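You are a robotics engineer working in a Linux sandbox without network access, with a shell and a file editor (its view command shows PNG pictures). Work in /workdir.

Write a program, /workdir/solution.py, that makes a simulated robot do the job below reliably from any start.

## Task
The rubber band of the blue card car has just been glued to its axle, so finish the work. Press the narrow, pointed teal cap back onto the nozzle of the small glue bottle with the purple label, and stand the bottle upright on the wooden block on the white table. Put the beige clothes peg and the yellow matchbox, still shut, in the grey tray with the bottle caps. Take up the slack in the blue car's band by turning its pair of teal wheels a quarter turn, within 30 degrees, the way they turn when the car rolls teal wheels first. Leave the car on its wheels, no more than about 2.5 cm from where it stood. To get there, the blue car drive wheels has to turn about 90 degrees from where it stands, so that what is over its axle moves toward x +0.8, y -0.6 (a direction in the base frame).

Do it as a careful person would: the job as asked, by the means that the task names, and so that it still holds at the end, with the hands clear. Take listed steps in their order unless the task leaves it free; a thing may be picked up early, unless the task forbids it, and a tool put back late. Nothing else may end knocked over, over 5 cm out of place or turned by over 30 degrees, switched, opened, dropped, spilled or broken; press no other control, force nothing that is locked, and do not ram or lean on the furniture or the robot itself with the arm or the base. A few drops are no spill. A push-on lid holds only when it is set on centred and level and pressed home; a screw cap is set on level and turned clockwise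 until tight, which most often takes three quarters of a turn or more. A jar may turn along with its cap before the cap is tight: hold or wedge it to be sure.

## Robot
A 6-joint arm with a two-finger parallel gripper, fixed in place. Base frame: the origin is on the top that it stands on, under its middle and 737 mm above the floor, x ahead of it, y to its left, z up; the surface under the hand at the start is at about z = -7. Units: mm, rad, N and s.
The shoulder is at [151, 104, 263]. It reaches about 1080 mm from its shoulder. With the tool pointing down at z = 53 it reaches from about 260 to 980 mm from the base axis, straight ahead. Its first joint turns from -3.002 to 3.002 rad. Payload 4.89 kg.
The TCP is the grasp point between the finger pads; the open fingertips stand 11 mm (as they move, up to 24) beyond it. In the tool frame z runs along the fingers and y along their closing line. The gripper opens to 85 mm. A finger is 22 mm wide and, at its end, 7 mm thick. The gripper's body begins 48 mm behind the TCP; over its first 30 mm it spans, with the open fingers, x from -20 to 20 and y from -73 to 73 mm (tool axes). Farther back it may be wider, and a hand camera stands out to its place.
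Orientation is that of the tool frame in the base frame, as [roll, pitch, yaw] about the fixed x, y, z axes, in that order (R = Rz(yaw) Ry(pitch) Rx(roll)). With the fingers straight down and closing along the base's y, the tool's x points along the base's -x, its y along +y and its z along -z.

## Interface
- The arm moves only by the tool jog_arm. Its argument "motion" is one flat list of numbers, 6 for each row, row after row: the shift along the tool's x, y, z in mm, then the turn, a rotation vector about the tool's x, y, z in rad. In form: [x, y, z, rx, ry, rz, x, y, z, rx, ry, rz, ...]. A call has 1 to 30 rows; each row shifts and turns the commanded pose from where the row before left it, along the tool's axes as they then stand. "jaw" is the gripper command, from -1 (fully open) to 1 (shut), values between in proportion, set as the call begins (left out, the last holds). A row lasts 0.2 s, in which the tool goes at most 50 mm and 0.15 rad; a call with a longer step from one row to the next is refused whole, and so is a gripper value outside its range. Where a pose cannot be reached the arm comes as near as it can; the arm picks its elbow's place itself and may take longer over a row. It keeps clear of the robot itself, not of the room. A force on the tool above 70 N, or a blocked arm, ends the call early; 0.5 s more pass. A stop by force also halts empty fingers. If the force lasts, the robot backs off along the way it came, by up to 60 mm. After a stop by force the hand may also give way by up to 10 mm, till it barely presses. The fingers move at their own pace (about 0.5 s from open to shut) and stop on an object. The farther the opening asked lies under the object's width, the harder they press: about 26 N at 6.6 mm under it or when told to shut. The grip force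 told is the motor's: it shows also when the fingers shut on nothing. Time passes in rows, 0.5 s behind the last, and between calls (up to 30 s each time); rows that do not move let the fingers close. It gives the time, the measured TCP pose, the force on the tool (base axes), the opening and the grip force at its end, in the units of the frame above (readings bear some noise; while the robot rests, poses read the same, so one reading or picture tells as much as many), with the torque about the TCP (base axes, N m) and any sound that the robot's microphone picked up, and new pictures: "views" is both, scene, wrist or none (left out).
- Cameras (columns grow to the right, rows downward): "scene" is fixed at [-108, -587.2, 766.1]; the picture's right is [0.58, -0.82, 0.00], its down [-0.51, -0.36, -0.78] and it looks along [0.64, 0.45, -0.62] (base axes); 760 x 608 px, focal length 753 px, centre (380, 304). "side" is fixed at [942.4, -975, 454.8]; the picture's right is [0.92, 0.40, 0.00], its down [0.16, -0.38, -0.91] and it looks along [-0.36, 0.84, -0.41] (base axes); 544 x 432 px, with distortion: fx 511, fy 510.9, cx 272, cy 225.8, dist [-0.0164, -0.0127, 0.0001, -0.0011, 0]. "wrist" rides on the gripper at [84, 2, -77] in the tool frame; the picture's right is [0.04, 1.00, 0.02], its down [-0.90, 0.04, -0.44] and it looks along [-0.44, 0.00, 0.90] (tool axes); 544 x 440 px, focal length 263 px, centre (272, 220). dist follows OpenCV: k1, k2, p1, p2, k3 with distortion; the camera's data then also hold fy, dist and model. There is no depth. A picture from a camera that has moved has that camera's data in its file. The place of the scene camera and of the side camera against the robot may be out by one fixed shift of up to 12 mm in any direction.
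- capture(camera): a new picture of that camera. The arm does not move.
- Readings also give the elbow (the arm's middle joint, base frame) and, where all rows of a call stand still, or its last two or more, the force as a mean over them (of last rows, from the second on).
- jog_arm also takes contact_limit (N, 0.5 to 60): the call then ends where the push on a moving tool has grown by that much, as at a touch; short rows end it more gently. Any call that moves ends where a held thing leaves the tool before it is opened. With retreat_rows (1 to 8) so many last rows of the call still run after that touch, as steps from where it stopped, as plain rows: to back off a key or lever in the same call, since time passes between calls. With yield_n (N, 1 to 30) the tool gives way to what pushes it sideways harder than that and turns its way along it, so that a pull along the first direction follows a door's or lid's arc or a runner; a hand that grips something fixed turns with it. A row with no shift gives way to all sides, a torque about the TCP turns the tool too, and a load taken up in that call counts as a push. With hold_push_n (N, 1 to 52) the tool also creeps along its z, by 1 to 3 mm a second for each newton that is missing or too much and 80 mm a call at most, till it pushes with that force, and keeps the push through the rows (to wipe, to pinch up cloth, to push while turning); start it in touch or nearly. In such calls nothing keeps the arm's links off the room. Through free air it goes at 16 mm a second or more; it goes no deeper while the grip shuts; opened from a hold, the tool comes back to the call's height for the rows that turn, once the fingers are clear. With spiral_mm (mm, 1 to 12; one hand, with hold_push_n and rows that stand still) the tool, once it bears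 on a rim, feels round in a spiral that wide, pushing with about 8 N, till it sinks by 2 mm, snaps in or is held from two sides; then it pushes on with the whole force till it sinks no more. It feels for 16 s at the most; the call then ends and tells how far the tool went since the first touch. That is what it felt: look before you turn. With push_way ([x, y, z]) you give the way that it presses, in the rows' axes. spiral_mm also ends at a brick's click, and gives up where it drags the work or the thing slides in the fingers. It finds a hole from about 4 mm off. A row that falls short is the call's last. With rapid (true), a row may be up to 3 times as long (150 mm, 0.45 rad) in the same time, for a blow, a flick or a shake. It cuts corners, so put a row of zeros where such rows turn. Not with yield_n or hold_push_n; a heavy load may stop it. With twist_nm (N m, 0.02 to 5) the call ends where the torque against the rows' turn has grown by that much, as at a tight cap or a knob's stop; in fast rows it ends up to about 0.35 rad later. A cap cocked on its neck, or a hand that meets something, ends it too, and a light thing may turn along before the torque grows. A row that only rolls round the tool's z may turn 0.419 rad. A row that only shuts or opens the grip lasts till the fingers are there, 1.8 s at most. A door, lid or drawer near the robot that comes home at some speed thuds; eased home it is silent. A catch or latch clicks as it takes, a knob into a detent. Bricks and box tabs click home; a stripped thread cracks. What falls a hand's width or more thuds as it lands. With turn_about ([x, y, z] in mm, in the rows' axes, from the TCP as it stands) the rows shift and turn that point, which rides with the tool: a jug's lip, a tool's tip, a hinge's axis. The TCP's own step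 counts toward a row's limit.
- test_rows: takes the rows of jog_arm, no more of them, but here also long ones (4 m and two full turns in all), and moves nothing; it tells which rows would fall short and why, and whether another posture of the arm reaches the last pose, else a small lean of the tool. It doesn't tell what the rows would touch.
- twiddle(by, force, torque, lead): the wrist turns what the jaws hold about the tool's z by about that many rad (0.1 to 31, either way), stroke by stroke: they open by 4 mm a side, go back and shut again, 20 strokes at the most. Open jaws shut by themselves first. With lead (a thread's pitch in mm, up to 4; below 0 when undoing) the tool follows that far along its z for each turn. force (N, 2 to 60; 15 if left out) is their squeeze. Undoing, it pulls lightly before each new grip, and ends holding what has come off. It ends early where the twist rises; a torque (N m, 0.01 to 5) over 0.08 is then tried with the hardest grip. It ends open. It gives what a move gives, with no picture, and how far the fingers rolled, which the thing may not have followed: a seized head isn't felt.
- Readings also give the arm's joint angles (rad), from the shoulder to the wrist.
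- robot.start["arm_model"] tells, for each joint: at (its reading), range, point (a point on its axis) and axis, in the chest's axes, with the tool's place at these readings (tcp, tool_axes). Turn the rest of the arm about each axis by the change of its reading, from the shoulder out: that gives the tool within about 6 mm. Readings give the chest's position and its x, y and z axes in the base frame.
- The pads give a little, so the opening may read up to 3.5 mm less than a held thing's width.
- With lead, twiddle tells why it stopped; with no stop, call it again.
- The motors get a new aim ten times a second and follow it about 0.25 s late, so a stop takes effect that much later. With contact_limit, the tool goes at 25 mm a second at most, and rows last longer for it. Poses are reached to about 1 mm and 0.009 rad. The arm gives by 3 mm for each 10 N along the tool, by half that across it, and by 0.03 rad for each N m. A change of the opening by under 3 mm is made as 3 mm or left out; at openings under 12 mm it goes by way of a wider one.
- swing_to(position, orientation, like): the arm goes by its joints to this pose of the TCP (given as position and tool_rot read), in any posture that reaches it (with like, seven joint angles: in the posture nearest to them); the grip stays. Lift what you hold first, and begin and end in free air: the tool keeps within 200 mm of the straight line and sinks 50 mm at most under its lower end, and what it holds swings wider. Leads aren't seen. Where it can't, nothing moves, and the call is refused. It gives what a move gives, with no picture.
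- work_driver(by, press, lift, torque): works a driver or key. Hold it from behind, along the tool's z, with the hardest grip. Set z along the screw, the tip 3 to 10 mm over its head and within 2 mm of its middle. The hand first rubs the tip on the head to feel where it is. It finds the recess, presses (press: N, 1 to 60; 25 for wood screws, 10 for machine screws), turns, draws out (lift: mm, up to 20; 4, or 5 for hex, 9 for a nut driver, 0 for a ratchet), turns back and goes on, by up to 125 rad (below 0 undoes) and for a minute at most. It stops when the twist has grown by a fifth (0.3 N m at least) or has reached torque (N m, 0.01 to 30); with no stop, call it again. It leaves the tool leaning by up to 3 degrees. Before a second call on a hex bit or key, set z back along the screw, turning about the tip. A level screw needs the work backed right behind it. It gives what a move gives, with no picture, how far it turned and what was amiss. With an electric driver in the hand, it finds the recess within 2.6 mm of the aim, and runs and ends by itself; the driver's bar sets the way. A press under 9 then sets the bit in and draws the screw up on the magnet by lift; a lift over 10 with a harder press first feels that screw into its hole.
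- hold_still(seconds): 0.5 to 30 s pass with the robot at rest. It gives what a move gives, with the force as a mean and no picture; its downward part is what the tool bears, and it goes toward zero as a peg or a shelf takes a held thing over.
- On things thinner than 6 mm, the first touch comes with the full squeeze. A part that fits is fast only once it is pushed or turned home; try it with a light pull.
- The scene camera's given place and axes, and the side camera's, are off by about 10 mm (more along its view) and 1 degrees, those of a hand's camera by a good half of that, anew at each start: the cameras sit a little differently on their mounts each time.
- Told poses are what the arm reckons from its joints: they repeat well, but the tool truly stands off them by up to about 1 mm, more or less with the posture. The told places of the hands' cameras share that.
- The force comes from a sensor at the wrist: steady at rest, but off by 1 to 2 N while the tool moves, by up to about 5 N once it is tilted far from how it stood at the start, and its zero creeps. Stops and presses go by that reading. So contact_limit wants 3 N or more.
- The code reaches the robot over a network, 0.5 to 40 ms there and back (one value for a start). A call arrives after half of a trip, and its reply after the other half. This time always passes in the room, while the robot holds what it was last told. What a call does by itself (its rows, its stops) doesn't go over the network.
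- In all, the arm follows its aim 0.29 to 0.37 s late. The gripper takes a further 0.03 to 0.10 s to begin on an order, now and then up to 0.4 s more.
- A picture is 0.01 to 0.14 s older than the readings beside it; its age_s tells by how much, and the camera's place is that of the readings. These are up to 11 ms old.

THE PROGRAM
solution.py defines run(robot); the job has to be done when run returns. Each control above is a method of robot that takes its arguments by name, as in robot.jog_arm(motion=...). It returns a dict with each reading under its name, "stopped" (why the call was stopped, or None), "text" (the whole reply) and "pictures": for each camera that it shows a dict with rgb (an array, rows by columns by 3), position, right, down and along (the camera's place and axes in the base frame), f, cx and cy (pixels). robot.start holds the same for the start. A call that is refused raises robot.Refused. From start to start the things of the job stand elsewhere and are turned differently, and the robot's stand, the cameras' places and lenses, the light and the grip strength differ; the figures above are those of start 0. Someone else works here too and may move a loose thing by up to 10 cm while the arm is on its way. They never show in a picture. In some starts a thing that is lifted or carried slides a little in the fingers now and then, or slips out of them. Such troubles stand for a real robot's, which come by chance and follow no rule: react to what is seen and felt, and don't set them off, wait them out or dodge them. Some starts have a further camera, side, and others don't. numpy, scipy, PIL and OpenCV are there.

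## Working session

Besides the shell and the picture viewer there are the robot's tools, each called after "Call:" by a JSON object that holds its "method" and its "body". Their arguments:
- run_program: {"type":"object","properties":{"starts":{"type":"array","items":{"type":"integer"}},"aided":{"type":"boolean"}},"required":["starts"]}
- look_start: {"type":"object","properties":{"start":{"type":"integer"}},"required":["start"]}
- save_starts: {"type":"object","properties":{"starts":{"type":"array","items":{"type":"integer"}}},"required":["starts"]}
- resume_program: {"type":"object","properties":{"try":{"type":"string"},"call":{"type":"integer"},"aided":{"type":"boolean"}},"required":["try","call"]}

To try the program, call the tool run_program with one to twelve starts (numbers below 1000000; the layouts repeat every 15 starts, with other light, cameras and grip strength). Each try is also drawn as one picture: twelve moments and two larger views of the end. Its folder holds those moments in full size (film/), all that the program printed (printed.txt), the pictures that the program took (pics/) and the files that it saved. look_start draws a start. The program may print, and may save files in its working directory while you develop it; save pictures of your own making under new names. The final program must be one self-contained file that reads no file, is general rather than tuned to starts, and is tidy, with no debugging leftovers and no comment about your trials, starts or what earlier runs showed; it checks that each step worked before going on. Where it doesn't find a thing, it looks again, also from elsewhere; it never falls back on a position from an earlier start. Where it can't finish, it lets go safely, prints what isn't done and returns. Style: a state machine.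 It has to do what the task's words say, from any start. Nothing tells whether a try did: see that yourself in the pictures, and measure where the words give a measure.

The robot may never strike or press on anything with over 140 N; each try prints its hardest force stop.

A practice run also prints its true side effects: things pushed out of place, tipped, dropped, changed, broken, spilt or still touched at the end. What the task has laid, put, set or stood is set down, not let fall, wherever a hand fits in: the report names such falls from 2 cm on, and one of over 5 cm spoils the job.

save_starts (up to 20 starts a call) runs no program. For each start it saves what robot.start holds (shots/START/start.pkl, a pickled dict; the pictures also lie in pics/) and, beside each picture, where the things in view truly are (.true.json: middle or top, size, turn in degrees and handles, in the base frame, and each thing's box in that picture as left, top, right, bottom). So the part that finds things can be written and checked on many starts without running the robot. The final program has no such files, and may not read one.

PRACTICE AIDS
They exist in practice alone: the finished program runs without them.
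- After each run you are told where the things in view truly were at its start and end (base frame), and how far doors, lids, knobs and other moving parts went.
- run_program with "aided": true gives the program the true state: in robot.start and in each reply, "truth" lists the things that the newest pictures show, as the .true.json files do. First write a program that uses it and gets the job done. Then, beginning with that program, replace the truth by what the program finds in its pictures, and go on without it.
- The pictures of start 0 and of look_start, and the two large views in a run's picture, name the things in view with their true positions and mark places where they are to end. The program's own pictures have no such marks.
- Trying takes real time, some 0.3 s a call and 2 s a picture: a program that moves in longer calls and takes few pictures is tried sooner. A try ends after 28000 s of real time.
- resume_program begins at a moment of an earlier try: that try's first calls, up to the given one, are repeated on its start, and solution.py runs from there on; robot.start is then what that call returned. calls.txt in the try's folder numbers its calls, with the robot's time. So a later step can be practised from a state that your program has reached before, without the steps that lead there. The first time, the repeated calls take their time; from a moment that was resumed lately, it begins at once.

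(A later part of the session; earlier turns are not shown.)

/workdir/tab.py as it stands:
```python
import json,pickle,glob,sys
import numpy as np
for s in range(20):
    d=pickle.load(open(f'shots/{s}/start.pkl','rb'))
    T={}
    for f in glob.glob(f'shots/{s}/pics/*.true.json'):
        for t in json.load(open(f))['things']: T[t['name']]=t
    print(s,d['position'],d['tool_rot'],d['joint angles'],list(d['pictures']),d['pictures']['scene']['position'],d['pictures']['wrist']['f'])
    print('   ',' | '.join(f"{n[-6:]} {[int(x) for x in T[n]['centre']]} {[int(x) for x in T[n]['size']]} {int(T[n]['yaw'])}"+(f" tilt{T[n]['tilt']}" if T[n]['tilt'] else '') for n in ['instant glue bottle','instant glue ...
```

```bash
cd /workdir; sed -i "s/T\['wooden block'\]\['foot_top_z'\]/T['matchbox']['foot_top_z'], T.get('wooden block top',{}).get('top')/" tab.py; python3 tab.py; python3 -c "
import json
print([t['name'] for t in json.load(open('shots/1/pics/000_scene.true.json'))['things']])"
```

```text
0 [563.6, -263.5, 280.4] [3.141, 0.0, 3.142] [-0.721, 0.218, 0.0, 1.759, 1.979, 1.571, -0.719] ['scene', 'wrist', 'side'] [-108.  -587.2  766.1] 263.4
    bottle [530,-457,26] [21,21,65] 66 | ue cap [386,-262,7] [17,17,28] -79 |  block [600,-426,4] [86,67,21] -40 | es peg [948,-374,-2] [68,8,10] -146 | tchbox [696,-196,1] [51,36,14] -161 | p tray [427,400,3] [192,125,19] 137 | nd car [492,-79,10] [85,45,8] -40 [-7.0, 8.0] [600.0, -426.0, 15.0]
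1 [480.2, 43.5, 346.4] [3.141, 0.0, -3.142] [-0.22, -0.19, 0.0, 1.998, 1.808, 1.571, -0.22] ['scene', 'wrist', 'side'] [1177.7 -915.1  875.4] 234.0
    bottle [329,-340,29] [20,20,63] -114 | es peg [533,-129,2] [62,8,9] -169 | tchbox [711,-437,4] [49,34,14] 16 | p tray [323,388,7] [186,121,19] 117 | nd car [419,-87,13] [82,43,8] -43 [-3.0, 11.0] [505.0, -427.0, 18.0]
2 [441.6, -466.1, 272.2] [3.141, 0.0, -3.14] [-1.108, 0.304, 0.0, 1.672, 1.977, 1.571, -1.11] ['scene', 'wrist', 'side'] [ 806.7 -737.7  802.2] 219.7
    bottle [330,-398,26] [21,20,64] 92 | ue cap [437,-358,7] [16,16,27] -95 |  block [631,-528,4] [84,66,21] -42 | es peg [620,-383,-2] [64,8,9] 19 | tchbox [655,-252,1] [50,35,14] 122 | p tray [487,292,3] [188,122,19] -37 | nd car [542,-184,9] [83,44,8] -42 [-6.0, 8.0] [631.0, -528.0, 14.0]
3 [558.5, -276.9, 267.9] [-3.142, 0.0, 3.141] [-0.744, 0.236, 0.0, 1.773, 2.009, 1.571, -0.744] ['scene', 'wrist', 'side'] [1393.2  225.9 1242.9] 250.2
    bottle [591,-150,33] [23,23,72] 2 | ue cap [657,-18,13] [18,18,31] -10 | es peg [1012,411,2] [74,9,11] -53 | tchbox [820,264,5] [56,39,16] 58 | p tray [277,581,8] [213,139,21] -16 [-3.0, 13.0] [961.0, -50.0, 21.0]
4 [576.5, -51.5, 296.7] [-3.14, 0.0, -3.142] [-0.36, 0.091, 0.0, 1.868, 1.958, 1.571, -0.36] ['scene', 'wrist', 'side'] [1051.4    3.9  845.9] 222.6
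    bottle [694,131,27] [24,23,73] -143 | ue cap [600,151,7] [18,18,31] -52 | es peg [877,504,-4] [73,9,10] 99 | tchbox [675,346,-1] [57,40,16] 1 | p tray [182,666,2] [214,139,21] -171 [-9.0, 7.0] [891.0, 183.0, 15.0]
5 [385.2, 260.4, 281.8] [3.141, 0.0, -3.14] [0.347, -0.15, 0.0, 2.14, 1.99, 1.571, 0.347] ['scene', 'wrist', 'side'] [ 208.9 -538.5  724.6] 235.6
    bottle [661,-112,31] [20,20,63] 93 | es peg [751,49,5] [69,9,10] -174 | tchbox [964,144,7] [49,34,14] -43 | p tray [194,519,9] [185,120,18] -14 | nd car [526,180,15] [81,43,8] -5 [0.0, 14.0] [801.0, -35.0, 20.0]
6 [457.9, 112.3, 333.4] [-3.142, 0.0, -3.141] [-0.054, -0.206, 0.0, 2.044, 1.838, 1.571, -0.054] ['scene', 'wrist', 'side'] [1169.3  351.7  951.2] 267.2
    bottle [466,-95,28] [23,22,70] -95 | ue cap [518,23,8] [18,18,30] -52 | es peg [856,406,-2] [71,9,10] 60 | tchbox [988,147,1] [55,38,16] -138 | p tray [79,580,3] [207,134,21] 172 | nd car [494,231,10] [91,48,9] -4 [-7.0, 9.0] [805.0, -6.0, 16.0]
7 [451.1, 3.5, 282.5] [-3.141, -0.002, -3.141] [-0.34, -0.22, 0.0, 2.194, 1.972, 1.571, -0.34] ['scene', 'wrist', 'side'] [1304.6  444.   683.5] 215.8
    bottle [526,106,35] [23,22,71] -11 | ue cap [592,55,15] [18,18,30] -38 | es peg [923,136,5] [75,9,11] -117 | tchbox [851,293,7] [55,39,16] 89 | p tray [238,614,10] [209,136,21] 158 | nd car [566,266,17] [92,49,9] -1 [0.0, 15.0] [890.0, 42.0, 23.0]
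8 [255.6, 367.7, 259.1] [3.141, 0.0, 3.14] [0.756, -0.122, 0.0, 2.18, 2.058, 1.573, 0.756] ['scene', 'wrist', 'side'] [1034.5 -396.   665. ] 246.0
    bottle [683,-105,34] [23,22,70] 8 | es peg [755,283,5] [76,9,11] 114 | tchbox [900,195,7] [54,38,15] -135 | p tray [272,630,10] [206,134,21] -4 [-1.0, 15.0] [901.0, 56.0, 22.0]
9 [516.9, -132.0, 261.1] [-3.141, 0.001, 3.142] [-0.567, 0.024, 0.0, 2.039, 2.063, 1.569, -0.567] ['scene', 'wrist', 'side'] [ 146.8 -660.6  792.9] 258.8
    bottle [418,-420,32] [21,20,65] 46 | es peg [628,-260,5] [68,8,10] -108 | tchbox [491,-140,7] [50,35,14] -103 | p tray [282,407,9] [190,124,19] 145 | nd car [409,-30,16] [84,44,8] -38 [0.0, 14.0] [523.0, -370.0, 21.0]
10 [321.4, 295.6, 242.3] [3.14, 0.0, 3.14] [0.499, -0.159, 0.0, 2.26, 2.103, 1.571, 0.501] ['scene', 'wrist', 'side'] [1158.   -90.   834.5] 267.2
    bottle [682,-74,23] [21,21,65] 37 | es peg [862,203,-5] [73,9,10] 81 | tchbox [969,157,-3] [51,36,14] 161 | p tray [254,563,0] [192,125,19] 5 [-10.0, 5.0] [860.0, 80.0, 11.0]
11 [417.1, 123.2, 272.1] [3.142, 0.0, 3.141] [-0.031, -0.248, 0.0, 2.241, 1.993, 1.571, -0.031] ['scene', 'wrist', 'side'] [1490.4  -86.   984.6] 228.8
    bottle [535,107,30] [23,23,72] 133 | ue cap [636,20,10] [18,18,31] 52 | es peg [918,259,0] [74,9,11] -147 | tchbox [900,338,2] [56,39,16] -95 | p tray [262,633,5] [210,137,21] -9 | nd car [606,244,12] [93,49,9] -4 [-6.0, 10.0] [924.0, 6.0, 18.0]
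12 [543.4, -342.8, 327.8] [3.141, -0.002, 3.141] [-0.845, 0.237, 0.0, 1.607, 1.845, 1.571, -0.845] ['scene', 'wrist', 'side'] [1414.3   59.9  701.8] 236.4
    bottle [465,38,25] [21,21,66] 66 | es peg [699,201,-3] [67,8,10] 100 | tchbox [998,128,0] [51,36,14] -165 | p tray [212,514,2] [193,125,19] 166 [-8.0, 7.0] [845.0, -55.0, 14.0]
13 [594.8, -180.8, 351.2] [-3.141, 0.0, 3.141] [-0.565, 0.159, 0.0, 1.642, 1.801, 1.571, -0.565] ['scene', 'wrist', 'side'] [1458.   -28.2  993.2] 254.0
    bottle [740,120,34] [23,23,72] -98 | ue cap [571,57,13] [18,18,31] 30 | es peg [832,262,3] [74,9,11] 167 | tchbox [754,418,6] [56,39,16] 147 | p tray [168,587,8] [213,138,21] 18 [-2.0, 14.0] [876.0, 94.0, 21.0]
14 [577.8, -100.7, 318.1] [-3.142, 0.0, 3.141] [-0.449, 0.093, 0.0, 1.806, 1.897, 1.571, -0.449] ['scene', 'wrist', 'side'] [1145.3  -15.7  936.8] 243.3
    bottle [510,117,29] [23,23,72] -137 | ue cap [636,78,8] [18,18,31] -36 | es peg [728,374,-3] [71,9,10] -118 | tchbox [1021,224,0] [56,39,16] 53 | p tray [28,575,3] [213,139,21] -86 [-8.0, 8.0] [919.0, 103.0, 16.0]
15 [396.6, -299.6, 293.7] [-3.141, 0.0, -3.14] [-1.03, -0.073, 0.0, 2.04, 1.965, 1.571, -1.03] ['scene', 'wrist', 'side'] [1107.5 -441.9  926. ] 258.9
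    bottle [531,-457,26] [21,21,65] 66 | ue cap [387,-262,7] [17,17,28] -79 |  block [600,-426,4] [86,67,21] -40 | es peg [948,-373,-2] [68,8,10] -146 | tchbox [696,-196,1] [51,36,14] -161 | p tray [427,400,3] [192,125,19] 137 | nd car [492,-79,10] [85,45,8] -40 [-7.0, 8.0] [600.0, -426.0, 15.0]
16 [373.4, -267.0, 250.5] [3.14, 0.0, -3.141] [-1.038, -0.122, 0.0, 2.206, 2.082, 1.571, -1.037] ['scene', 'wrist', 'side'] [  836.4 -1133.    840.2] 260.4
    bottle [329,-340,29] [20,20,63] -114 | ue cap [323,-243,11] [16,16,27] -95 |  block [505,-427,7] [84,65,20] -43 | es peg [533,-129,2] [62,8,9] -169 | tchbox [711,-437,4] [49,34,14] 16 | p tray [323,388,7] [186,121,19] 117 | nd car [419,-87,13] [82,43,8] -43 [-3.0, 11.0] [505.0, -427.0, 18.0]
17 [489.7, -59.7, 299.0] [-3.141, 0.0, 3.14] [-0.452, -0.122, 0.0, 2.07, 1.946, 1.571, -0.452] ['scene', 'wrist', 'side'] [1151.4 -639.4  596.7] 259.6
    bottle [330,-398,26] [21,20,64] 92 | es peg [620,-383,-2] [64,8,9] 19 | tchbox [655,-252,1] [50,35,14] 122 | p tray [487,292,3] [188,122,19] -37 | nd car [542,-184,9] [83,44,8] -42 [-6.0, 8.0] [631.0, -528.0, 14.0]
18 [413.6, -136.3, 256.7] [3.141, 0.0, -3.14] [-0.73, -0.225, 0.0, 2.269, 2.044, 1.571, -0.73] ['scene', 'wrist', 'side'] [1214.4  216.4  919.2] 237.3
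    bottle [591,-150,33] [23,23,72] 2 | ue cap [657,-18,13] [18,18,31] -10 | es peg [1012,411,2] [74,9,11] -53 | tchbox [820,264,5] [56,39,16] 58 | p tray [277,581,8] [213,139,21] -16 [-3.0, 13.0] [961.0, -50.0, 21.0]
19 [276.0, 529.6, 340.6] [3.142, 0.0, -3.142] [0.948, 0.182, 0.0, 1.644, 1.826, 1.571, 0.948] ['scene', 'wrist', 'side'] [1340.4  172.8 1103.3] 261.2
    bottle [694,131,27] [24,23,73] -143 | es peg [877,504,-4] [73,9,10] 99 | tchbox [675,346,-1] [57,40,16] 1 | p tray [182,666,2] [214,139,21] -171 [-9.0, 7.0] [891.0, 183.0, 15.0]
['instant glue bottle', 'wooden block top', 'beige clothes peg', 'cap tray', 'matchbox', 'blue car drive wheels', 'pierced orange bottle cap', 'rubber band car', 'blue car front wheels', 'rubber band', 'pierced green bottle cap', 'wheel and axle', 'wheel and axle', 'jaw of the beige clothes peg', 'reed sleeve', 'reed sleeve']
```

```bash
cd /workdir; cat > lib0.py <<'E'
import numpy as np, pickle, cv2
from scipy.spatial.transform import Rotation as Rot
def down(yaw, tilt=0.0):
    return Rot.from_euler('z', yaw).as_matrix() @ np.diag([-1., 1., -1.]) @ Rot.from_euler('y', tilt).as_matrix()
class Arm:
    def __init__(s, robot):
        s.r = robot; s.take(robot.start); s.sync(); s.log=[]; s.T={}
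        s.truth(robot.start)
    def truth(s, o):
        for t in o.get('truth', []) or []: s.T[t['name']] = t
    def take(s, o):
        s.o = o; s.p = np.array(o['position'], float); s.R = Rot.from_euler('xyz', o['tool_rot']).as_matrix()
    def sync(s): s.cp, s.cR = s.p.copy(), s.R.copy()
    def rows(s, p, R, step=40, astep=0.14):
        rv = Rot.from_matrix(s.cR.T @ R).as_rotvec(); d = np.asarray(p, float) - s.cp
        n = int(max(1, np.ceil(np.linalg.norm(d)/step), np.ceil(np.linalg.norm(rv)/astep)))
        out = []; Rk = s.cR
        for k in range(n):
            out.append(list(Rk.T @ d / n) + list(rv/n)); Rk = Rk @ Rot.from_rotvec(rv/n).as_matrix()
        return out
    def go(s, p, R=None, step=40, quiet=False, **kw):
        R = s.cR if R is None else R
        rows = s.rows(p, R, step)
        while rows:
            o = s.r.jog_arm(motion=[float(x) for r in rows[:30] for x in r], **kw); rows = rows[30:]
            s.take(o)
            if o['stopped']: break
        s.cp, s.cR = np.array(p, float), R
        if not quiet: print('go', np.round(p,1), '->', o['position'], 'rot err', np.round(Rot.from_matrix(R.T@s.R).as_rotvec(),3), 'F', o['ft_force'], 'gap', o['finger_gap'], o['grasp_force'], o['stopped'])
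        if o['stopped']: s.sync()
        return o
    def jaw(s, gap, n=1):
        o = s.r.jog_arm(motion=[0.]*6*n, jaw=float(np.clip(1-2*gap/85., -1, 1))); s.take(o)
        print('jaw', gap, o['finger_gap'], o['grasp_force'], o['ft_force'], o['position'], o['stopped'])
        return o
    def snap(s, tag, cam='wrist'):
        o = s.r.capture(camera=cam); s.truth(o)
        s.log.append(dict(tag=tag, cam=cam, pic=o['pictures'][cam], p=s.p, R=s.R, gap=s.o['finger_gap'], truth=o.get('truth')))
        return o
    def save(s): pickle.dump(s.log, open('log.pkl','wb'))
E
cat lib0.py > solution.py; cat >> solution.py <<'E'
def run(robot):
    a = Arm(robot)
    print(type(robot.start.get('truth')), list(a.T))
    o=a.snap('start'); print(o.keys(), o['text'])
    for n,h in [('instant glue cap',45),('instant glue bottle',85),('matchbox',40),('beige clothes peg',90),('rubber band car',45),('cap tray',90)]:
        c = np.array(a.T[n]['centre'])
        a.go([c[0],c[1],180], down(0)); a.snap(n+' high')
        o=a.go([c[0]+25,c[1],h], down(0)); a.snap(n+' low')
        if n=='rubber band car':
            print(o['text'])
            y=np.radians(a.T[n]['yaw'])
            for dy in (0,np.pi/2,-np.pi/2):
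                a.go([c[0]+25*np.cos(y+dy),c[1]+25*np.sin(y+dy),h], down(y+dy)); a.snap(n+' low')
        a.go([c[0],c[1],180], down(0))
    for g in (60,40,20,10,0):
        a.jaw(g); a.snap(f'gap{g}')
    a.save()
E
```

```text
(no output)
```

Call:
{"method": "run_program", "body": {"starts": [0], "aided": true}}

```text
start 0: the program ran to its end; ended at 52 s after 47 calls; force stops 0; side effects: none; picture: runs/002_start0/film.png
truly, at the start (base frame, mm): instant glue bottle middle [530.0, -457.0, 26.0], turned 66.0 degrees; wooden block top top [600.0, -426.0, 15.0], turned -34.0 degrees; beige clothes peg middle [948.0, -374.0, -2.0], turned -146.0 degrees; cap tray middle [427.0, 400.0, 3.0], turned 137.0 degrees; matchbox middle [696.0, -196.0, 1.0], turned -161.0 degrees; blue car drive wheels middle [524.0, -103.0, 7.0], turned to -0.0 degrees (shut 0.0, open 360.0); matchstick middle [553.0, -302.0, -6.0], turned -59.0 degrees; matchstick middle [663.0, -267.0, -6.0], turned -66.0 degrees; matchstick middle [695.0, -274.0, -6.0], turned -25.0 degrees; matchbox tray middle [696.0, -196.0, -2.0], slid to 0.0 (shut 0.0, open 42.0); wooden block middle [600.0, -426.0, 4.0], turned -40.0 degrees; instant glue cap middle [386.0, -262.0, 7.0], turned -79.0 degrees; rubber band middle [511.0, -88.0, 10.0]; rubber band car middle [492.0, -79.0, 10.0], turned -40.0 degrees; blue car front wheels middle [460.0, -56.0, 8.0], turned to -0.0 degrees (shut 0.0, open 360.0); rubber band middle [752.0, -91.0, -6.0]
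truly, at the end (base frame, mm): instant glue bottle middle [530.0, -457.0, 26.0], turned 66.0 degrees; wooden block top top [600.0, -426.0, 15.0], turned -34.0 degrees; beige clothes peg middle [948.0, -374.0, -2.0], turned -146.0 degrees; cap tray middle [427.0, 400.0, 3.0], turned 137.0 degrees; matchbox middle [696.0, -196.0, 1.0], turned -161.0 degrees; blue car drive wheels middle [524.0, -103.0, 7.0], turned to -0.0 degrees (shut 0.0, open 360.0); bottle cap middle [359.0, 418.0, 3.0], turned 57.0 degrees; bottle cap middle [405.0, 459.0, 3.0], turned -63.0 degrees; bottle cap middle [405.0, 380.0, 3.0], turned 17.0 degrees; bottle cap middle [446.0, 416.0, 3.0], turned -103.0 degrees; bottle cap middle [446.0, 337.0, 3.0], turned -23.0 degrees; bottle cap middle [492.0, 379.0, 3.0], turned -143.0 degrees; long card strip middle [287.0, 336.0, -6.0], turned -9.0 degrees; pen pot middle [222.0, 534.0, 41.0], turned -40.0 degrees; short card strip middle [403.0, 284.0, -6.0], turned -45.0 degrees; long card strip middle [300.0, 283.0, -6.0], turned -38.0 degrees
truly, parts that move: blue car drive wheels turns from 0 (shut) to 360 (open) degrees: -0 at the start, -0 to -0 on the way, -0 at the end; matchbox tray slides from 0 (shut) to 42 (open) mm: 0 at the start, 0 to 0 on the way, 0 at the end; blue car front wheels turns from 0 (shut) to 360 (open) degrees: -0 at the start, -0 to -0 on the way, -0 at the end; yellow car front wheels turns from 0 (shut) to 360 (open) degrees: -0 at the start, -0 to -0 on the way, -0 at the end; glue gun switch slides from 0 (shut) to 12 (open) mm: 0 at the start, 0 to 0 on the way, 0 at the end; jaw of the beige clothes peg turns from 0 (shut) to 20 (open) degrees: -0 at the start, -0 to -0 on the way, -0 at the end; glue gun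 trigger slides from 0 (shut) to 11 (open) mm: -0 at the start, -0 to -0 on the way, -0 at the end; jaw of the red clothes peg turns from 0 (shut) to 20 (open) degrees: -0 at the start, -0 to -0 on the way, -0 at the end
02  0.   ] F [-0.6, -0.2, -0.6] gap 85.3 0.0 None
go [ 696. -196.  180.] -> [696.4, -196.7, 179.9] rot err [ 0.001 -0.002  0.   ] F [-0.1, 0.1, -0.2] gap 85.3 0.0 None
go [ 721. -196.   40.] -> [721.7, -196.9, 39.9] rot err [0.001 0.    0.   ] F [-0.9, -0.2, 0.1] gap 85.3 0.1 None
go [ 696. -196.  180.] -> [696.3, -196.3, 180.4] rot err [ 0.001 -0.002  0.   ] F [-0.2, -0.1, -0.6] gap 85.3 0.1 None
go [ 948. -374.  180.] -> [904.7, -343.8, 180.2] rot err [-0.001 -0.003  0.001] F [-0.1, 0.3, -0.3] gap 85.3 0.1 None
go [ 973. -374.   90.] -> [914.3, -343.6, 140.2] rot err [ 0.009 -0.007  0.   ] F [-0.3, 0.1, 0.2] gap 85.3 0.1 None
go [ 948. -374.  180.] -> [888.7, -342.9, 230.3] rot err [ 0.009 -0.01  -0.001] F [-0.5, 0.2, -0.1] gap 85.3 0.0 None
go [492. -79. 180.] -> [432.0, -46.8, 223.8] rot err [ 0.004 -0.011  0.001] F [0.2, -0.6, 0.4] gap 85.3 0.1 None
go [517. -79.  45.] -> [458.2, -47.6, 89.4] rot err [ 0.002 -0.007 -0.001] F [-0.5, -0.3, 0.4] gap 85.3 0.0 None
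t: 26.4
position: [458.2, -47.6, 89.4]
tool_rot: [-3.14, 0.007, -3.141]
ft_force: [-0.5, -0.3, 0.4]
moment: [0.05, -0.08, 0.01]
finger_gap: 85.3
grasp_force: 0.0
joint angles: [-0.461, 0.222, 0.0, 2.435, 2.665, 1.569, -0.459]
elbow: [147.0, -35.1, 678.0]
joints allow a turn about the tool's z of: [3.491, -2.443]
chest position: [-0.0, -0.0, 263.1]
chest axes: [[1.0, 0.0, 0.0], [0.0, 1.0, 0.0], [0.0, 0.0, 1.0]]
go [511.2 -95.1  45. ] -> [452.5, -63.7, 88.9] rot err [-0.001 -0.007  0.001] F [-0.1, 0.3, 0.2] gap 85.3 0.1 None
go [508.1 -59.8  45. ] -> [449.8, -28.2, 88.7] rot err [ 0.011 -0.003  0.002] F [-0.3, -0.5, 0.3] gap 85.3 0.3 None
go [475.9 -98.2  45. ] -> [417.7, -66.9, 88.8] rot err [-0.015  0.004  0.002] F [-0.5, -0.2, -0.4] gap 85.3 0.1 None
go [492. -79. 180.] -> [431.4, -46.8, 223.3] rot err [ 0.007 -0.012 -0.001] F [-0.2, -0.3, -0.6] gap 85.3 0.1 None
go [427. 400. 180.] -> [367.8, 431.5, 220.5] rot err [ 0.009 -0.012  0.002] F [-0.2, -0.3, 0.3] gap 85.3 0.0 None
go [452. 400.  90.] -> [393.2, 431.1, 130.6] rot err [ 0.007 -0.011  0.002] F [-0.1, 0.1, 0.8] gap 85.3 0.1 None
go [427. 400. 180.] -> [367.7, 432.0, 220.6] rot err [ 0.006 -0.014  0.002] F [0.4, -0.3, -0.5] gap 85.3 0.1 None
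jaw 60 59.8 0.0 [0.5, -0.4, -0.4] [367.7, 432.1, 220.7] None
jaw 40 40.1 0.0 [0.3, -0.1, -0.3] [367.6, 432.1, 220.7] None
jaw 20 20.1 0.1 [0.1, -0.1, -0.4] [367.7, 432.1, 220.7] None
jaw 10 9.9 0.1 [0.3, 0.0, -0.3] [367.7, 432.1, 220.7] None
jaw 0 0.0 19.8 [0.6, -0.2, -0.4] [367.7, 432.1, 220.7] None
```

```bash
cd /workdir; ls runs/002_start0 runs/002_start0/pics; head -c 1500 runs/002_start0/printed.txt; cat > mont.py <<'E'
import sys,pickle,cv2,numpy as np
def mont(ims,cols,out,scale=1):
    h=max(i.shape[0] for i in ims); w=max(i.shape[1] for i in ims)
    rows=(len(ims)+cols-1)//cols
    M=np.zeros((rows*h,cols*w,3),np.uint8)
    for k,i in enumerate(ims): M[k//cols*h:k//cols*h+i.shape[0],k%cols*w:k%cols*w+i.shape[1]]=i
    if scale!=1: M=cv2.resize(M,None,fx=scale,fy=scale,interpolation=cv2.INTER_CUBIC if scale>1 else cv2.INTER_AREA)
    cv2.imwrite(out,M[...,::-1])
if __name__=='__main__':
    L=pickle.load(open(sys.argv[1]+'/log.pkl','rb'))
    idx=[int(x) for x in sys.argv[2].split(',')]
    ims=[]
    for i in idx:
        im=L[i]['pic']['rgb'].copy(); cv2.putText(im,f"{i} {L[i]['tag']}",(5,15),0,0.5,(255,0,0),1); ims.append(im)
    mont(ims,int(sys.argv[3]),'v/m.png',float(sys.argv[4]) if len(sys.argv)>4 else 1)
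E
python3 mont.py runs/002_start0 2,4,6,11,15,20 3
```

```text
runs/002_start0:
calls.txt
film
film.png
log.pkl
pics
printed.txt
solution.py

runs/002_start0/pics:
000_scene.json
000_scene.png
000_side.json
000_side.png
000_wrist.json
000_wrist.png
001_wrist.json
001_wrist.png
003_wrist.json
003_wrist.png
005_wrist.json
005_wrist.png
009_wrist.json
009_wrist.png
011_wrist.json
011_wrist.png
015_wrist.json
015_wrist.png
017_wrist.json
017_wrist.png
021_wrist.json
021_wrist.png
023_wrist.json
023_wrist.png
027_wrist.json
027_wrist.png
029_wrist.json
029_wrist.png
031_wrist.json
031_wrist.png
034_wrist.json
034_wrist.png
037_wrist.json
037_wrist.png
041_wrist.json
041_wrist.png
043_wrist.json
043_wrist.png
046_wrist.json
046_wrist.png
048_wrist.json
048_wrist.png
051_wrist.json
051_wrist.png
053_wrist.json
053_wrist.png
055_wrist.json
055_wrist.png
<class 'list'> ['instant glue bottle', 'wooden block top', 'beige clothes peg', 'cap tray', 'matchbox', 'blue car drive wheels', 'matchstick', 'matchbox tray', 'wooden block', 'instant glue cap', 'rubber band', 'rubber band car', 'blue car front wheels']
dict_keys(['stopped', 'text', 'taken', 'truth', 'pictures']) taken
go [ 386. -262.  180.] -> [385.9, -261.3, 180.1] rot err [ 0.001 -0.003 -0.   ] F [0.0, -0.2, 0.6] gap 85.3 0.0 None
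go [ 411. -262.   45.] -> [411.1, -260.8, 44.9] rot err [0.001 0.    0.   ] F [-0.5, 0.1, 0.4] gap 85.3 0.0 None
go [ 386. -262.  180.] -> [385.5, -261.4, 180.2] rot err [ 0.002 -0.002  0.   ] F [-0.5, -0.5, -0.6] gap 85.3 0.1 None
go [ 530. -457.  180.] -> [529.8, -456.7, 180.5] rot err [-0.002  0.002  0.   ] F [-1.2, -0.2, 0.2] gap 85.3 0.0 None
go [ 555. -457.   85.] -> [555.5, -456.5, 85.5] rot err [0.001 0.    0.   ] F [-0.1, 0.2, 0.7] gap 85.3 0.1 None
go [ 530. -457.  180.] -> [530.1, -456.6, 180.6] rot err [ 0.001 -0.002  0.   ] F [-0.6, -0.2, -0.6] gap 85.3 0.0 None
go [ 696. -196.  180.] -> [696.4, -196.7, 179.9] rot err [ 0.001 -0.002  0.   ] F [-0.1, 0.1, -0.2] gap 85.3 0.0 None
go [ 721. -196.   40.] -> [721.7, -196.9, 39.9] rot err [0.001 0.    0.   ] F [-0.9, -0.2, 0.1] gap 85.3 0.1 None
go [ 696. -196.  180.] -> [696.3, -196.3, 180.4] rot err [ 0.001 -0.002  0.   ] F [-0.2, -0.1, -0.6] gap 85.3 0.1 None
go [ 948. -374.  180.] -> [904.7, -343.8, 180.2] rot err [-0.001 -0.003  0.001] F [-0.1, 0.3, -0.3] gap 85.3 0.1 None
go [ 973. 
```

View /workdir/v/m.png

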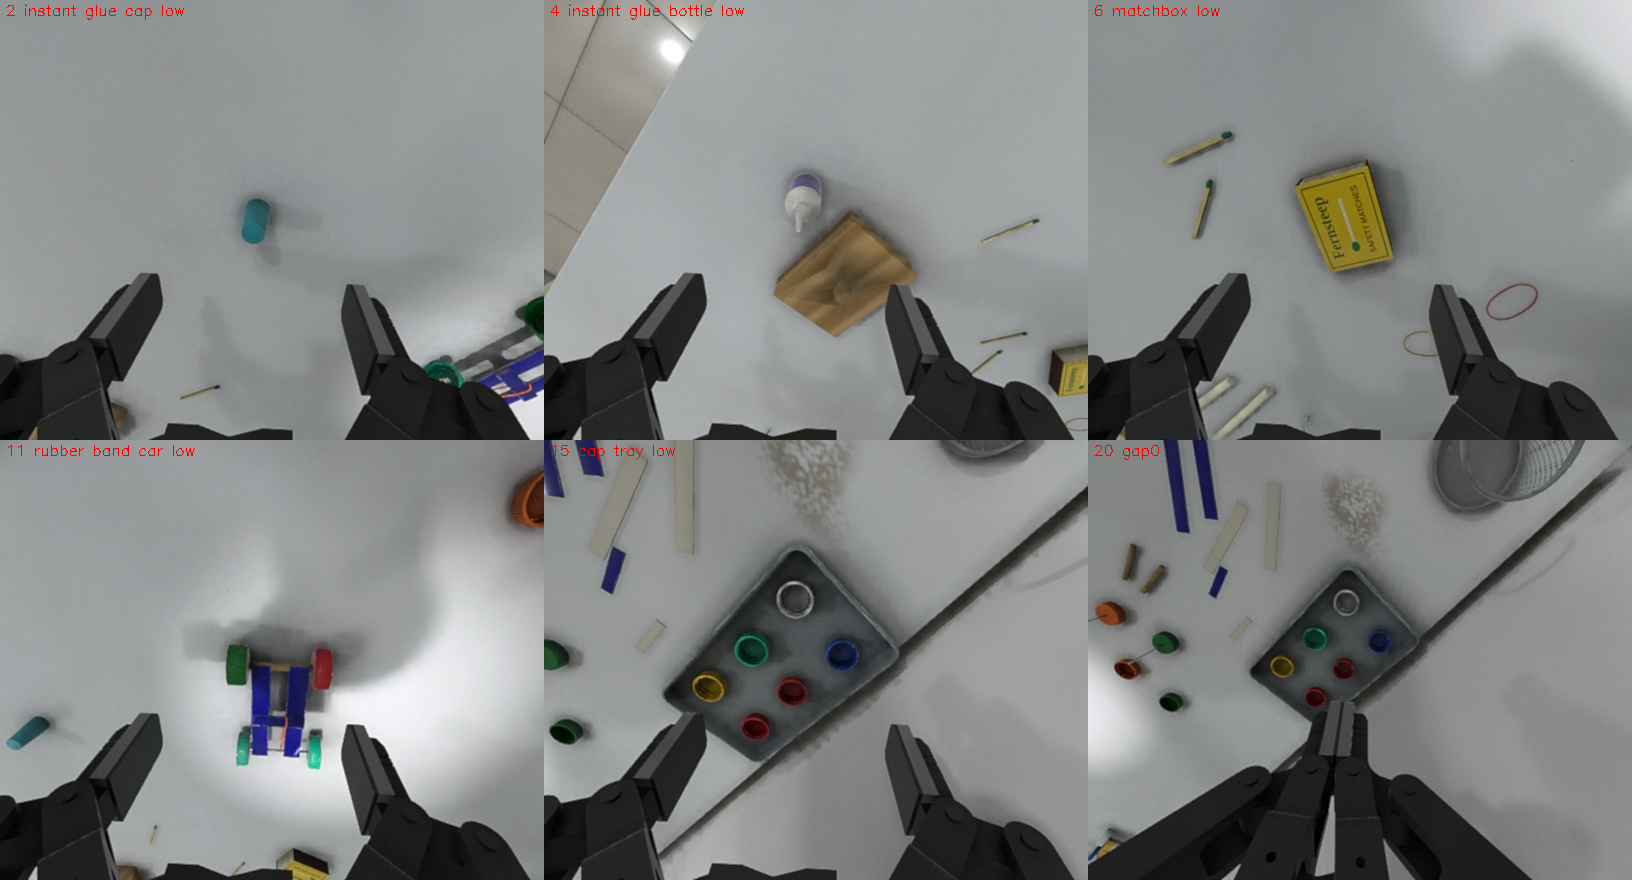

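```bash
cd /workdir; python3 -c "
import pickle,numpy as np
for s in range(20):
    d=pickle.load(open(f'shots/{s}/start.pkl','rb'))
    from scipy.spatial.transform import Rotation as Rot
    R=Rot.from_euler('xyz',d['tool_rot']).as_matrix(); w=d['pictures']['wrist']
    print(s,np.round(R.T@(w['position']-d['position']),1),np.round(R.T@w['along'],2),np.round(R.T@w['right'],2),w['f'],w['cx'],w['cy'],w['rgb'].shape,[(c,p['model']) for c,p in d['pictures'].items() if 'model' in p])
"
cat > lib0.py <<'E'
import numpy as np, pickle, cv2
from scipy.spatial.transform import Rotation as Rot
def down(yaw, tilt=0.0):
    return Rot.from_euler('z', yaw).as_matrix() @ np.diag([-1., 1., -1.]) @ Rot.from_euler('y', -tilt).as_matrix()
class Arm:
    def __init__(s, robot):
        s.r = robot; s.take(robot.start); s.log=[]; s.T={}
        s.truth(robot.start)
    def truth(s, o):
        for t in o.get('truth', []) or []: s.T[t['name']] = t
    def take(s, o):
        s.o = o; s.p = np.array(o['position'], float); s.R = Rot.from_euler('xyz', o['tool_rot']).as_matrix()
    def rows(s, p, R, step=40, astep=0.14):
        rv = Rot.from_matrix(s.R.T @ R).as_rotvec(); d = np.asarray(p, float) - s.p
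        n = int(max(1, np.ceil(np.linalg.norm(d)/step), np.ceil(np.linalg.norm(rv)/astep)))
        out = []; Rk = s.R
        for k in range(n):
            out.append(list(Rk.T @ d / n) + list(rv/n)); Rk = Rk @ Rot.from_rotvec(rv/n).as_matrix()
        return out
    def say(s, tag):
        o=s.o
        extra=[l for l in o['text'].split('\n') if l.split(':')[0] not in ('t','position','tool_rot','ft_force','moment','finger_gap','grasp_force','joint angles','elbow','chest position','chest axes',"joints allow a turn about the tool's z of")]
        print(tag, o['position'], 'F', o['ft_force'], 'gap', o['finger_gap'], o['grasp_force'], *extra)
    def go(s, p, R=None, step=40, quiet=True, **kw):
        R = s.R if R is None else R
        rows = s.rows(p, R, step)+[[0]*6]
        while rows:
            o = s.r.jog_arm(motion=[float(x) for r in rows[:30] for x in r], **kw); rows = rows[30:]
            s.take(o)
            if o['stopped']: break
        if not quiet or o['stopped']: s.say(f'go {np.round(p,1)}')
        return o
    def rel(s, d, n=1, still=0, **kw):
        v=list(s.R.T@np.array(d,float)/n)+[0,0,0]
        o=s.r.jog_arm(motion=[float(x) for x in v*n+[0]*6*still], **kw); s.take(o); s.say(f'rel {np.round(d,1)}'); return o
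    def jaw(s, gap, n=1):
        o = s.r.jog_arm(motion=[0.]*6*n, jaw=float(np.clip(1-2*gap/85., -1, 1))); s.take(o)
        s.say(f'jaw {gap}')
        return o
    def snap(s, tag, cam='wrist'):
        o = s.r.capture(camera=cam); s.truth(o)
        s.log.append(dict(tag=tag, cam=cam, pic=o['pictures'][cam], p=s.p, R=s.R, gap=s.o['finger_gap'], truth=o.get('truth')))
        return o
    def show(s,*names):
        for n in names: print('   ',n,{k:v for k,v in s.T[n].items() if k in('centre','tilt','yaw','foot_top_z','now')})
    def save(s): pickle.dump(s.log, open('log.pkl','wb'))
E
cat lib0.py > solution.py; cat >> solution.py <<'E'
def run(robot):
    a = Arm(robot)
    C,B='instant glue cap','instant glue bottle'
    c=np.array(a.T[C]['centre']); b=np.array(a.T[B]['centre']); z0=a.T[C]['foot_top_z'][0]
    a.go([c[0]+60,c[1],60],down(0),jaw=1)
    a.rel([0,0,-50],n=25,contact_limit=4); a.rel([0,0,0],n=3); a.rel([0,0,1],still=3); a.rel([0,0,1],still=3); a.rel([0,0,1],still=3)
    a.go([c[0]+60,c[1],80],down(0)); a.jaw(85)
    a.go([c[0]+20,c[1],40],down(0,0.3)); a.snap('cap')
    a.go([c[0]-10,c[1],30],down(0,0.5)); a.snap('cap')
    a.go([c[0],c[1],130],down(0))
    a.go([b[0],b[1],130],down(0))
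    a.go([b[0]+10,b[1],60],down(0,0.5)); a.snap('bottle')
    a.go([b[0],b[1],130],down(0))
    a.go([c[0],c[1],130],down(0),jaw=0.2)
    a.go([c[0],c[1],z0+24+4],down(0)); a.go([c[0],c[1],z0+24+4],down(0),quiet=False); a.snap('pre')
    a.jaw(10); a.snap('grip'); a.show(C)
    a.go([c[0],c[1],110],down(0)); a.snap('lift'); a.show(C)
    a.go([b[0],b[1],110],down(0)); a.go([b[0],b[1],z0+65+28+4],down(0),quiet=False); a.snap('over'); a.show(C,B)
    a.rel([0,0,-40],n=20,contact_limit=4); a.snap('touch'); a.show(C,B)
    for k in range(12):
        o=a.rel([0,0,-1.5],still=2)
        if o['ft_force'][2]>45 or o['ft_force'][2]<-45: break
    a.snap('pressed'); a.show(C,B)
    a.rel([0,0,25],n=5,still=2); a.snap('pulled'); a.show(C,B); a.snap('side','side')
    a.rel([0,0,-30],n=15,contact_limit=4); a.jaw(50); a.rel([0,0,60],n=3); a.jaw(85)
    a.go([b[0]+10,b[1],65],down(0,0.5)); a.snap('bottle'); a.show(C,B)
    a.go([b[0],b[1],130],down(0))
    n='rubber band car'; c=np.array(a.T[n]['centre']); y=np.radians(a.T[n]['yaw'])
    a.go([c[0],c[1],130],down(y))
    for dy,t in ((0,0),(np.pi/2,0),(np.pi/2,.35),(-np.pi/2,0)):
        a.go([c[0]+35*np.cos(y+dy),c[1]+35*np.sin(y+dy),45], down(y+dy,t)); a.snap('car')
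    a.go([c[0],c[1],130],down(y))
    a.save()
E
```

```text
0 [ 85.2   2.1 -76.1] [-0.44  0.    0.9 ] [0.04 1.   0.01] 263.4 272.0 220.0 (440, 544, 3) [('side', 'radial')]
1 [ 84.3   5.2 -77.4] [-0.42  0.01  0.91] [-0.03  1.   -0.03] 234.0 272.0 220.0 (440, 544, 3) [('side', 'radial')]
2 [ 81.8  -5.8 -78.1] [-0.36 -0.07  0.93] [-0.05  1.    0.05] 219.7 272.0 220.0 (440, 544, 3) [('side', 'radial')]
3 [ 79.6   1.2 -73.1] [-0.44 -0.02  0.9 ] [-0.02  1.    0.01] 250.2 272.0 220.0 (440, 544, 3) [('side', 'radial')]
4 [ 80.2  -2.3 -75.3] [-0.41 -0.03  0.91] [-0.1   0.99 -0.01] 222.6 272.0 220.0 (440, 544, 3) [('side', 'radial')]
5 [ 79.2   3.1 -78.9] [-0.48  0.05  0.88] [-0.03  1.   -0.07] 235.6 272.0 220.0 (440, 544, 3) [('side', 'radial')]
6 [ 84.1   2.6 -77.7] [-0.42 -0.06  0.91] [0.   1.   0.06] 267.2 272.0 220.0 (440, 544, 3) [('side', 'radial')]
7 [ 80.3   0.2 -74.7] [-0.41 -0.06  0.91] [-0.05  1.    0.04] 215.8 272.0 220.0 (440, 544, 3) [('side', 'radial')]
8 [ 78.7   4.7 -71.6] [-0.49  0.07  0.87] [ 0.06  1.   -0.04] 246.0 272.0 220.0 (440, 544, 3) [('side', 'radial')]
9 [ 80.8  -3.6 -76. ] [-0.46 -0.06  0.88] [-0.    1.    0.07] 258.8 272.0 220.0 (440, 544, 3) [('side', 'radial')]
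10 [ 77.6  -1.4 -74.8] [-0.39 -0.04  0.92] [-0.11  0.99 -0.  ] 267.2 272.0 220.0 (440, 544, 3) [('side', 'radial')]
11 [ 84.1   4.1 -76.4] [-0.44  0.05  0.9 ] [ 0.06  1.   -0.03] 228.8 272.0 220.0 (440, 544, 3) [('side', 'radial')]
12 [ 82.7  -0.9 -72.3] [-0.46  0.04  0.88] [0.11 0.99 0.01] 236.4 272.0 220.0 (440, 544, 3) [('side', 'radial')]
13 [ 79.8   5.5 -77.9] [-0.38 -0.04  0.93] [-0.09  1.    0.  ] 254.0 272.0 220.0 (440, 544, 3) [('side', 'radial')]
14 [ 78.   -4.7 -74.1] [-0.5   0.06  0.86] [0.11 0.99 0.  ] 243.3 272.0 220.0 (440, 544, 3) [('side', 'radial')]
15 [ 77.    2.4 -72. ] [-0.35 -0.    0.94] [-0.03  1.   -0.01] 258.9 272.0 220.0 (440, 544, 3) [('side', 'radial')]
16 [ 83.1   0.5 -79.2] [-0.4  -0.02  0.92] [-0.04  1.    0.  ] 260.4 272.0 220.0 (440, 544, 3) [('side', 'radial')]
17 [ 77.4  -3.4 -73.5] [-0.35 -0.01  0.94] [0.08 1.   0.05] 259.6 272.0 220.0 (440, 544, 3) [('side', 'radial')]
18 [ 78.6  -3.7 -75.8] [-0.4  -0.05  0.92] [0.05 1.   0.07] 237.3 272.0 220.0 (440, 544, 3) [('side', 'radial')]
19 [ 81.8  -7.4 -73.1] [-0.44 -0.07  0.89] [-0.05  1.    0.05] 261.2 272.0 220.0 (440, 544, 3) [('side', 'radial')]
```

Call:
{"method": "run_program", "body": {"starts": [0], "aided": true}}

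```text
start 0: the program ran to its end; ended at 86 s after 63 calls; force stops 0; side effects: none; picture: runs/003_start0/film.png
truly, at the start (base frame, mm): instant glue bottle middle [530.0, -457.0, 26.0], turned 66.0 degrees; wooden block top top [600.0, -426.0, 15.0], turned -34.0 degrees; beige clothes peg middle [948.0, -374.0, -2.0], turned -146.0 degrees; cap tray middle [427.0, 400.0, 3.0], turned 137.0 degrees; matchbox middle [696.0, -196.0, 1.0], turned -161.0 degrees; blue car drive wheels middle [524.0, -103.0, 7.0], turned to -0.0 degrees (shut 0.0, open 360.0); matchstick middle [553.0, -302.0, -6.0], turned -59.0 degrees; matchstick middle [663.0, -267.0, -6.0], turned -66.0 degrees; matchstick middle [695.0, -274.0, -6.0], turned -25.0 degrees; matchbox tray middle [696.0, -196.0, -2.0], slid to 0.0 (shut 0.0, open 42.0); wooden block middle [600.0, -426.0, 4.0], turned -40.0 degrees; instant glue cap middle [386.0, -262.0, 7.0], turned -79.0 degrees; rubber band middle [511.0, -88.0, 10.0]; rubber band car middle [492.0, -79.0, 10.0], turned -40.0 degrees; blue car front wheels middle [460.0, -56.0, 8.0], turned to -0.0 degrees (shut 0.0, open 360.0); rubber band middle [752.0, -91.0, -6.0]
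truly, at the end (base frame, mm): instant glue bottle middle [532.0, -457.0, 26.0], turned 68.0 degrees; wooden block top top [600.0, -426.0, 15.0], turned -34.0 degrees; beige clothes peg middle [948.0, -374.0, -2.0], turned -146.0 degrees; cap tray middle [427.0, 400.0, 3.0], turned 137.0 degrees; matchbox middle [696.0, -196.0, 1.0], turned -161.0 degrees; blue car drive wheels middle [524.0, -103.0, 7.0], turned to -0.0 degrees (shut 0.0, open 360.0); rubber band car middle [492.0, -79.0, 10.0], turned -40.0 degrees; rubber band middle [511.0, -88.0, 10.0]; blue car front wheels middle [460.0, -56.0, 8.0], turned to -0.0 degrees (shut 0.0, open 360.0); pierced orange bottle cap middle [467.0, 122.0, -1.0], turned -87.0 degrees; wheel and axle middle [390.0, 127.0, 25.0], turned -40.0 degrees; matchstick middle [553.0, -302.0, -6.0], turned -59.0 degrees; matchbox tray middle [696.0, -196.0, -2.0], slid to 0.0 (shut 0.0, open 42.0); pierced green bottle cap middle [519.0, 167.0, -1.0], turned -56.0 degrees; matchstick middle [663.0, -267.0, -6.0], turned -66.0 degrees; rubber band middle [752.0, -91.0, -6.0]
truly, parts that move: blue car drive wheels turns from 0 (shut) to 360 (open) degrees: -0 at the start, -0 to -0 on the way, -0 at the end; matchbox tray slides from 0 (shut) to 42 (open) mm: 0 at the start, 0 to 0 on the way, 0 at the end; blue car front wheels turns from 0 (shut) to 360 (open) degrees: -0 at the start, -0 to -0 on the way, -0 at the end
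3, 2.1] gap 15.6 18.1 mean force: [-0.16, 0.04, 2.12]
rel [ 0.   0.  -1.5] [529.5, -457.3, 62.3] F [-0.7, 0.5, 5.1] gap 15.6 18.4 mean force: [-0.62, 0.49, 5.08]
rel [ 0.   0.  -1.5] [529.7, -457.5, 62.2] F [-1.0, 1.3, 9.5] gap 15.6 18.3 mean force: [-1.24, 1.44, 9.21]
rel [ 0.   0.  -1.5] [530.1, -457.9, 61.3] F [-1.0, 1.6, 9.8] gap 15.3 18.4 mean force: [-1.37, 1.73, 10.82]
rel [ 0.   0.  -1.5] [530.1, -458.0, 60.9] F [-0.7, 1.0, 12.4] gap 15.0 17.6 mean force: [-0.68, 1.03, 12.31]
rel [ 0.   0.  -1.5] [530.6, -458.0, 59.8] F [-0.6, 1.1, 13.4] gap 15.3 18.4 mean force: [-0.73, 1.51, 13.44]
rel [ 0.   0.  -1.5] [530.4, -458.3, 58.9] F [-0.7, 1.2, 13.6] gap 15.3 18.1 mean force: [-0.86, 1.46, 13.73]
rel [ 0.   0.  -1.5] [530.7, -458.2, 56.2] F [-0.4, 0.8, 11.4] gap 15.3 18.1 mean force: [-0.65, 1.17, 12.47]
rel [ 0.   0.  -1.5] [531.0, -458.2, 55.3] F [0.3, -0.6, 12.8] gap 15.3 17.3 mean force: [0.49, -0.59, 12.69]
rel [ 0.   0.  -1.5] [531.1, -458.3, 55.2] F [-1.4, 1.6, 15.5] gap 15.3 17.8 mean force: [-1.5, 1.6, 15.36]
rel [ 0.   0.  -1.5] [531.0, -458.2, 55.2] F [2.6, -2.0, 13.7] gap 15.3 18.3 mean force: [-0.63, 1.17, 19.12]
rel [ 0.   0.  -1.5] [530.5, -458.4, 55.1] F [-0.8, 0.2, 8.7] gap 15.3 17.7 mean force: [-3.13, 3.79, 22.11]
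    instant glue cap {'centre': [530.0, -458.0, 49.0], 'yaw': -68.0, 'tilt': 0, 'foot_top_z': [35.0, 63.0]}
    instant glue bottle {'centre': [530.0, -458.0, 26.0], 'yaw': 68.0, 'tilt': 0, 'foot_top_z': [-7.0, 59.0]}
rel [ 0  0 25] [530.0, -457.0, 69.8] F [-0.5, -0.4, -0.8] gap 15.3 17.4 mean force: [-0.22, -0.36, -0.77]
    instant glue cap {'centre': [530.0, -457.0, 64.0], 'yaw': -68.0, 'tilt': 0, 'foot_top_z': [50.0, 78.0]}
    instant glue bottle {'centre': [530.0, -457.0, 40.0], 'yaw': 69.0, 'tilt': 1, 'foot_top_z': [7.0, 73.0]}
rel [  0   0 -30] [530.5, -457.4, 55.9] F [0.1, -0.7, 1.0] gap 15.3 17.1 stopped in row 10: the force on the tool changed by as much as was asked; the commanded pose now lies on the row's line, as far along as the tool got
jaw 50 [530.5, -457.4, 55.9] F [0.2, -0.5, 0.2] gap 50.3 0.0 mean force: [0.24, -0.55, 0.58]
rel [ 0  0 60] [530.4, -457.1, 116.7] F [-0.1, 0.1, -0.8] gap 50.3 0.2
jaw 85 [530.4, -457.1, 116.8] F [-0.2, -0.4, -0.8] gap 85.3 0.1 mean force: [-0.11, -0.05, -0.95]
    instant glue cap {'centre': [533.0, -457.0, 50.0], 'yaw': -68.0, 'tilt': 3, 'foot_top_z': [35.0, 64.0]}
    instant glue bottle {'centre': [532.0, -457.0, 26.0], 'yaw': 68.0, 'tilt': 0, 'foot_top_z': [-7.0, 59.0]}
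```

```bash
cd /workdir; head -22 runs/003_start0/printed.txt; python3 - <<'E'
import pickle,cv2
from mont import mont
L=pickle.load(open('runs/003_start0/log.pkl','rb'))
print([(i,l['tag']) for i,l in enumerate(L)])
ims=[cv2.resize(L[i]['pic']['rgb'][130:350,160:370],None,fx=2,fy=2,interpolation=cv2.INTER_CUBIC) for i in (1,2,3,5,6,8,9,11)]
mont(ims,4,'v/m.png')
ims=[cv2.resize(L[i]['pic']['rgb'][50:350,100:430],None,fx=2,fy=2,interpolation=cv2.INTER_CUBIC) for i in (12,13,14,15)]
mont(ims,2,'v/m2.png')
E
```

```text
rel [  0   0 -50] [446.3, -261.9, 17.6] F [-0.7, -0.2, 1.2] gap 0.0 21.2 stopped in row 23: the force on the tool changed by as much as was asked; the commanded pose now lies on the row's line, as far along as the tool got
rel [0 0 0] [446.3, -261.9, 17.6] F [-0.9, -0.3, 1.3] gap 0.0 20.8 mean force: [-0.52, -0.4, 0.94]
rel [0 0 1] [446.3, -261.9, 18.5] F [-0.3, -0.2, 0.5] gap 0.0 21.0 mean force: [-0.64, -0.43, 0.27]
rel [0 0 1] [446.3, -261.9, 19.6] F [-0.6, -0.5, 0.3] gap 0.0 21.2 mean force: [-0.56, -0.22, -0.08]
rel [0 0 1] [446.1, -261.8, 20.3] F [-0.5, -0.6, 0.1] gap 0.0 20.8 mean force: [-0.53, -0.47, -0.15]
jaw 85 [446.0, -261.5, 80.0] F [-0.8, -0.2, -0.5] gap 85.3 0.1 mean force: [-0.6, -0.32, -0.7]
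go [ 386. -262.   21.] [385.9, -262.3, 21.5] F [0.0, -0.7, 0.6] gap 34.3 0.1
jaw 10 [385.9, -262.6, 20.7] F [0.2, -0.3, 0.5] gap 15.6 18.9 mean force: [0.2, -0.34, 0.5]
    instant glue cap {'centre': [386.0, -262.0, 8.0], 'yaw': -79.0, 'tilt': 0, 'foot_top_z': [-6.0, 22.0]}
    instant glue cap {'centre': [387.0, -261.0, 97.0], 'yaw': -79.0, 'tilt': 0, 'foot_top_z': [83.0, 112.0]}
go [ 530. -457.   90.] [529.7, -457.1, 90.0] F [-0.4, -0.2, -0.2] gap 15.6 18.7
    instant glue cap {'centre': [530.0, -457.0, 77.0], 'yaw': -79.0, 'tilt': 1, 'foot_top_z': [63.0, 91.0]}
    instant glue bottle {'centre': [530.0, -457.0, 26.0], 'yaw': 66.0, 'tilt': 0, 'foot_top_z': [-7.0, 59.0]}
rel [  0   0 -40] [529.4, -457.2, 62.6] F [-0.5, -0.4, 0.4] gap 15.6 18.1 stopped in row 16: the force on the tool changed by as much as was asked; the commanded pose now lies on the row's line, as far along as the tool got
    instant glue cap {'centre': [530.0, -457.0, 50.0], 'yaw': -79.0, 'tilt': 1, 'foot_top_z': [35.0, 64.0]}
    instant glue bottle {'centre': [530.0, -457.0, 26.0], 'yaw': 66.0, 'tilt': 0, 'foot_top_z': [-7.0, 59.0]}
rel [ 0.   0.  -1.5] [529.4, -457.2, 62.4] F [0.0, -0.3, 2.1] gap 15.6 18.1 mean force: [-0.16, 0.04, 2.12]
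rel [ 0.   0.  -1.5] [529.5, -457.3, 62.3] F [-0.7, 0.5, 5.1] gap 15.6 18.4 mean force: [-0.62, 0.49, 5.08]
rel [ 0.   0.  -1.5] [529.7, -457.5, 62.2] F [-1.0, 1.3, 9.5] gap 15.6 18.3 mean force: [-1.24, 1.44, 9.21]
rel [ 0.   0.  -1.5] [530.1, -457.9, 61.3] F [-1.0, 1.6, 9.8] gap 15.3 18.4 mean force: [-1.37, 1.73, 10.82]
rel [ 0.   0.  -1.5] [530.1, -458.0, 60.9] F [-0.7, 1.0, 12.4] gap 15.0 17.6 mean force: [-0.68, 1.03, 12.31]
rel [ 0.   0.  -1.5] [530.6, -458.0, 59.8] F [-0.6, 1.1, 13.4] gap 15.3 18.4 mean force: [-0.73, 1.51, 13.44]
[(0, 'cap'), (1, 'cap'), (2, 'bottle'), (3, 'pre'), (4, 'grip'), (5, 'lift'), (6, 'over'), (7, 'touch'), (8, 'pressed'), (9, 'pulled'), (10, 'side'), (11, 'bottle'), (12, 'car'), (13, 'car'), (14, 'car'), (15, 'car')]
```

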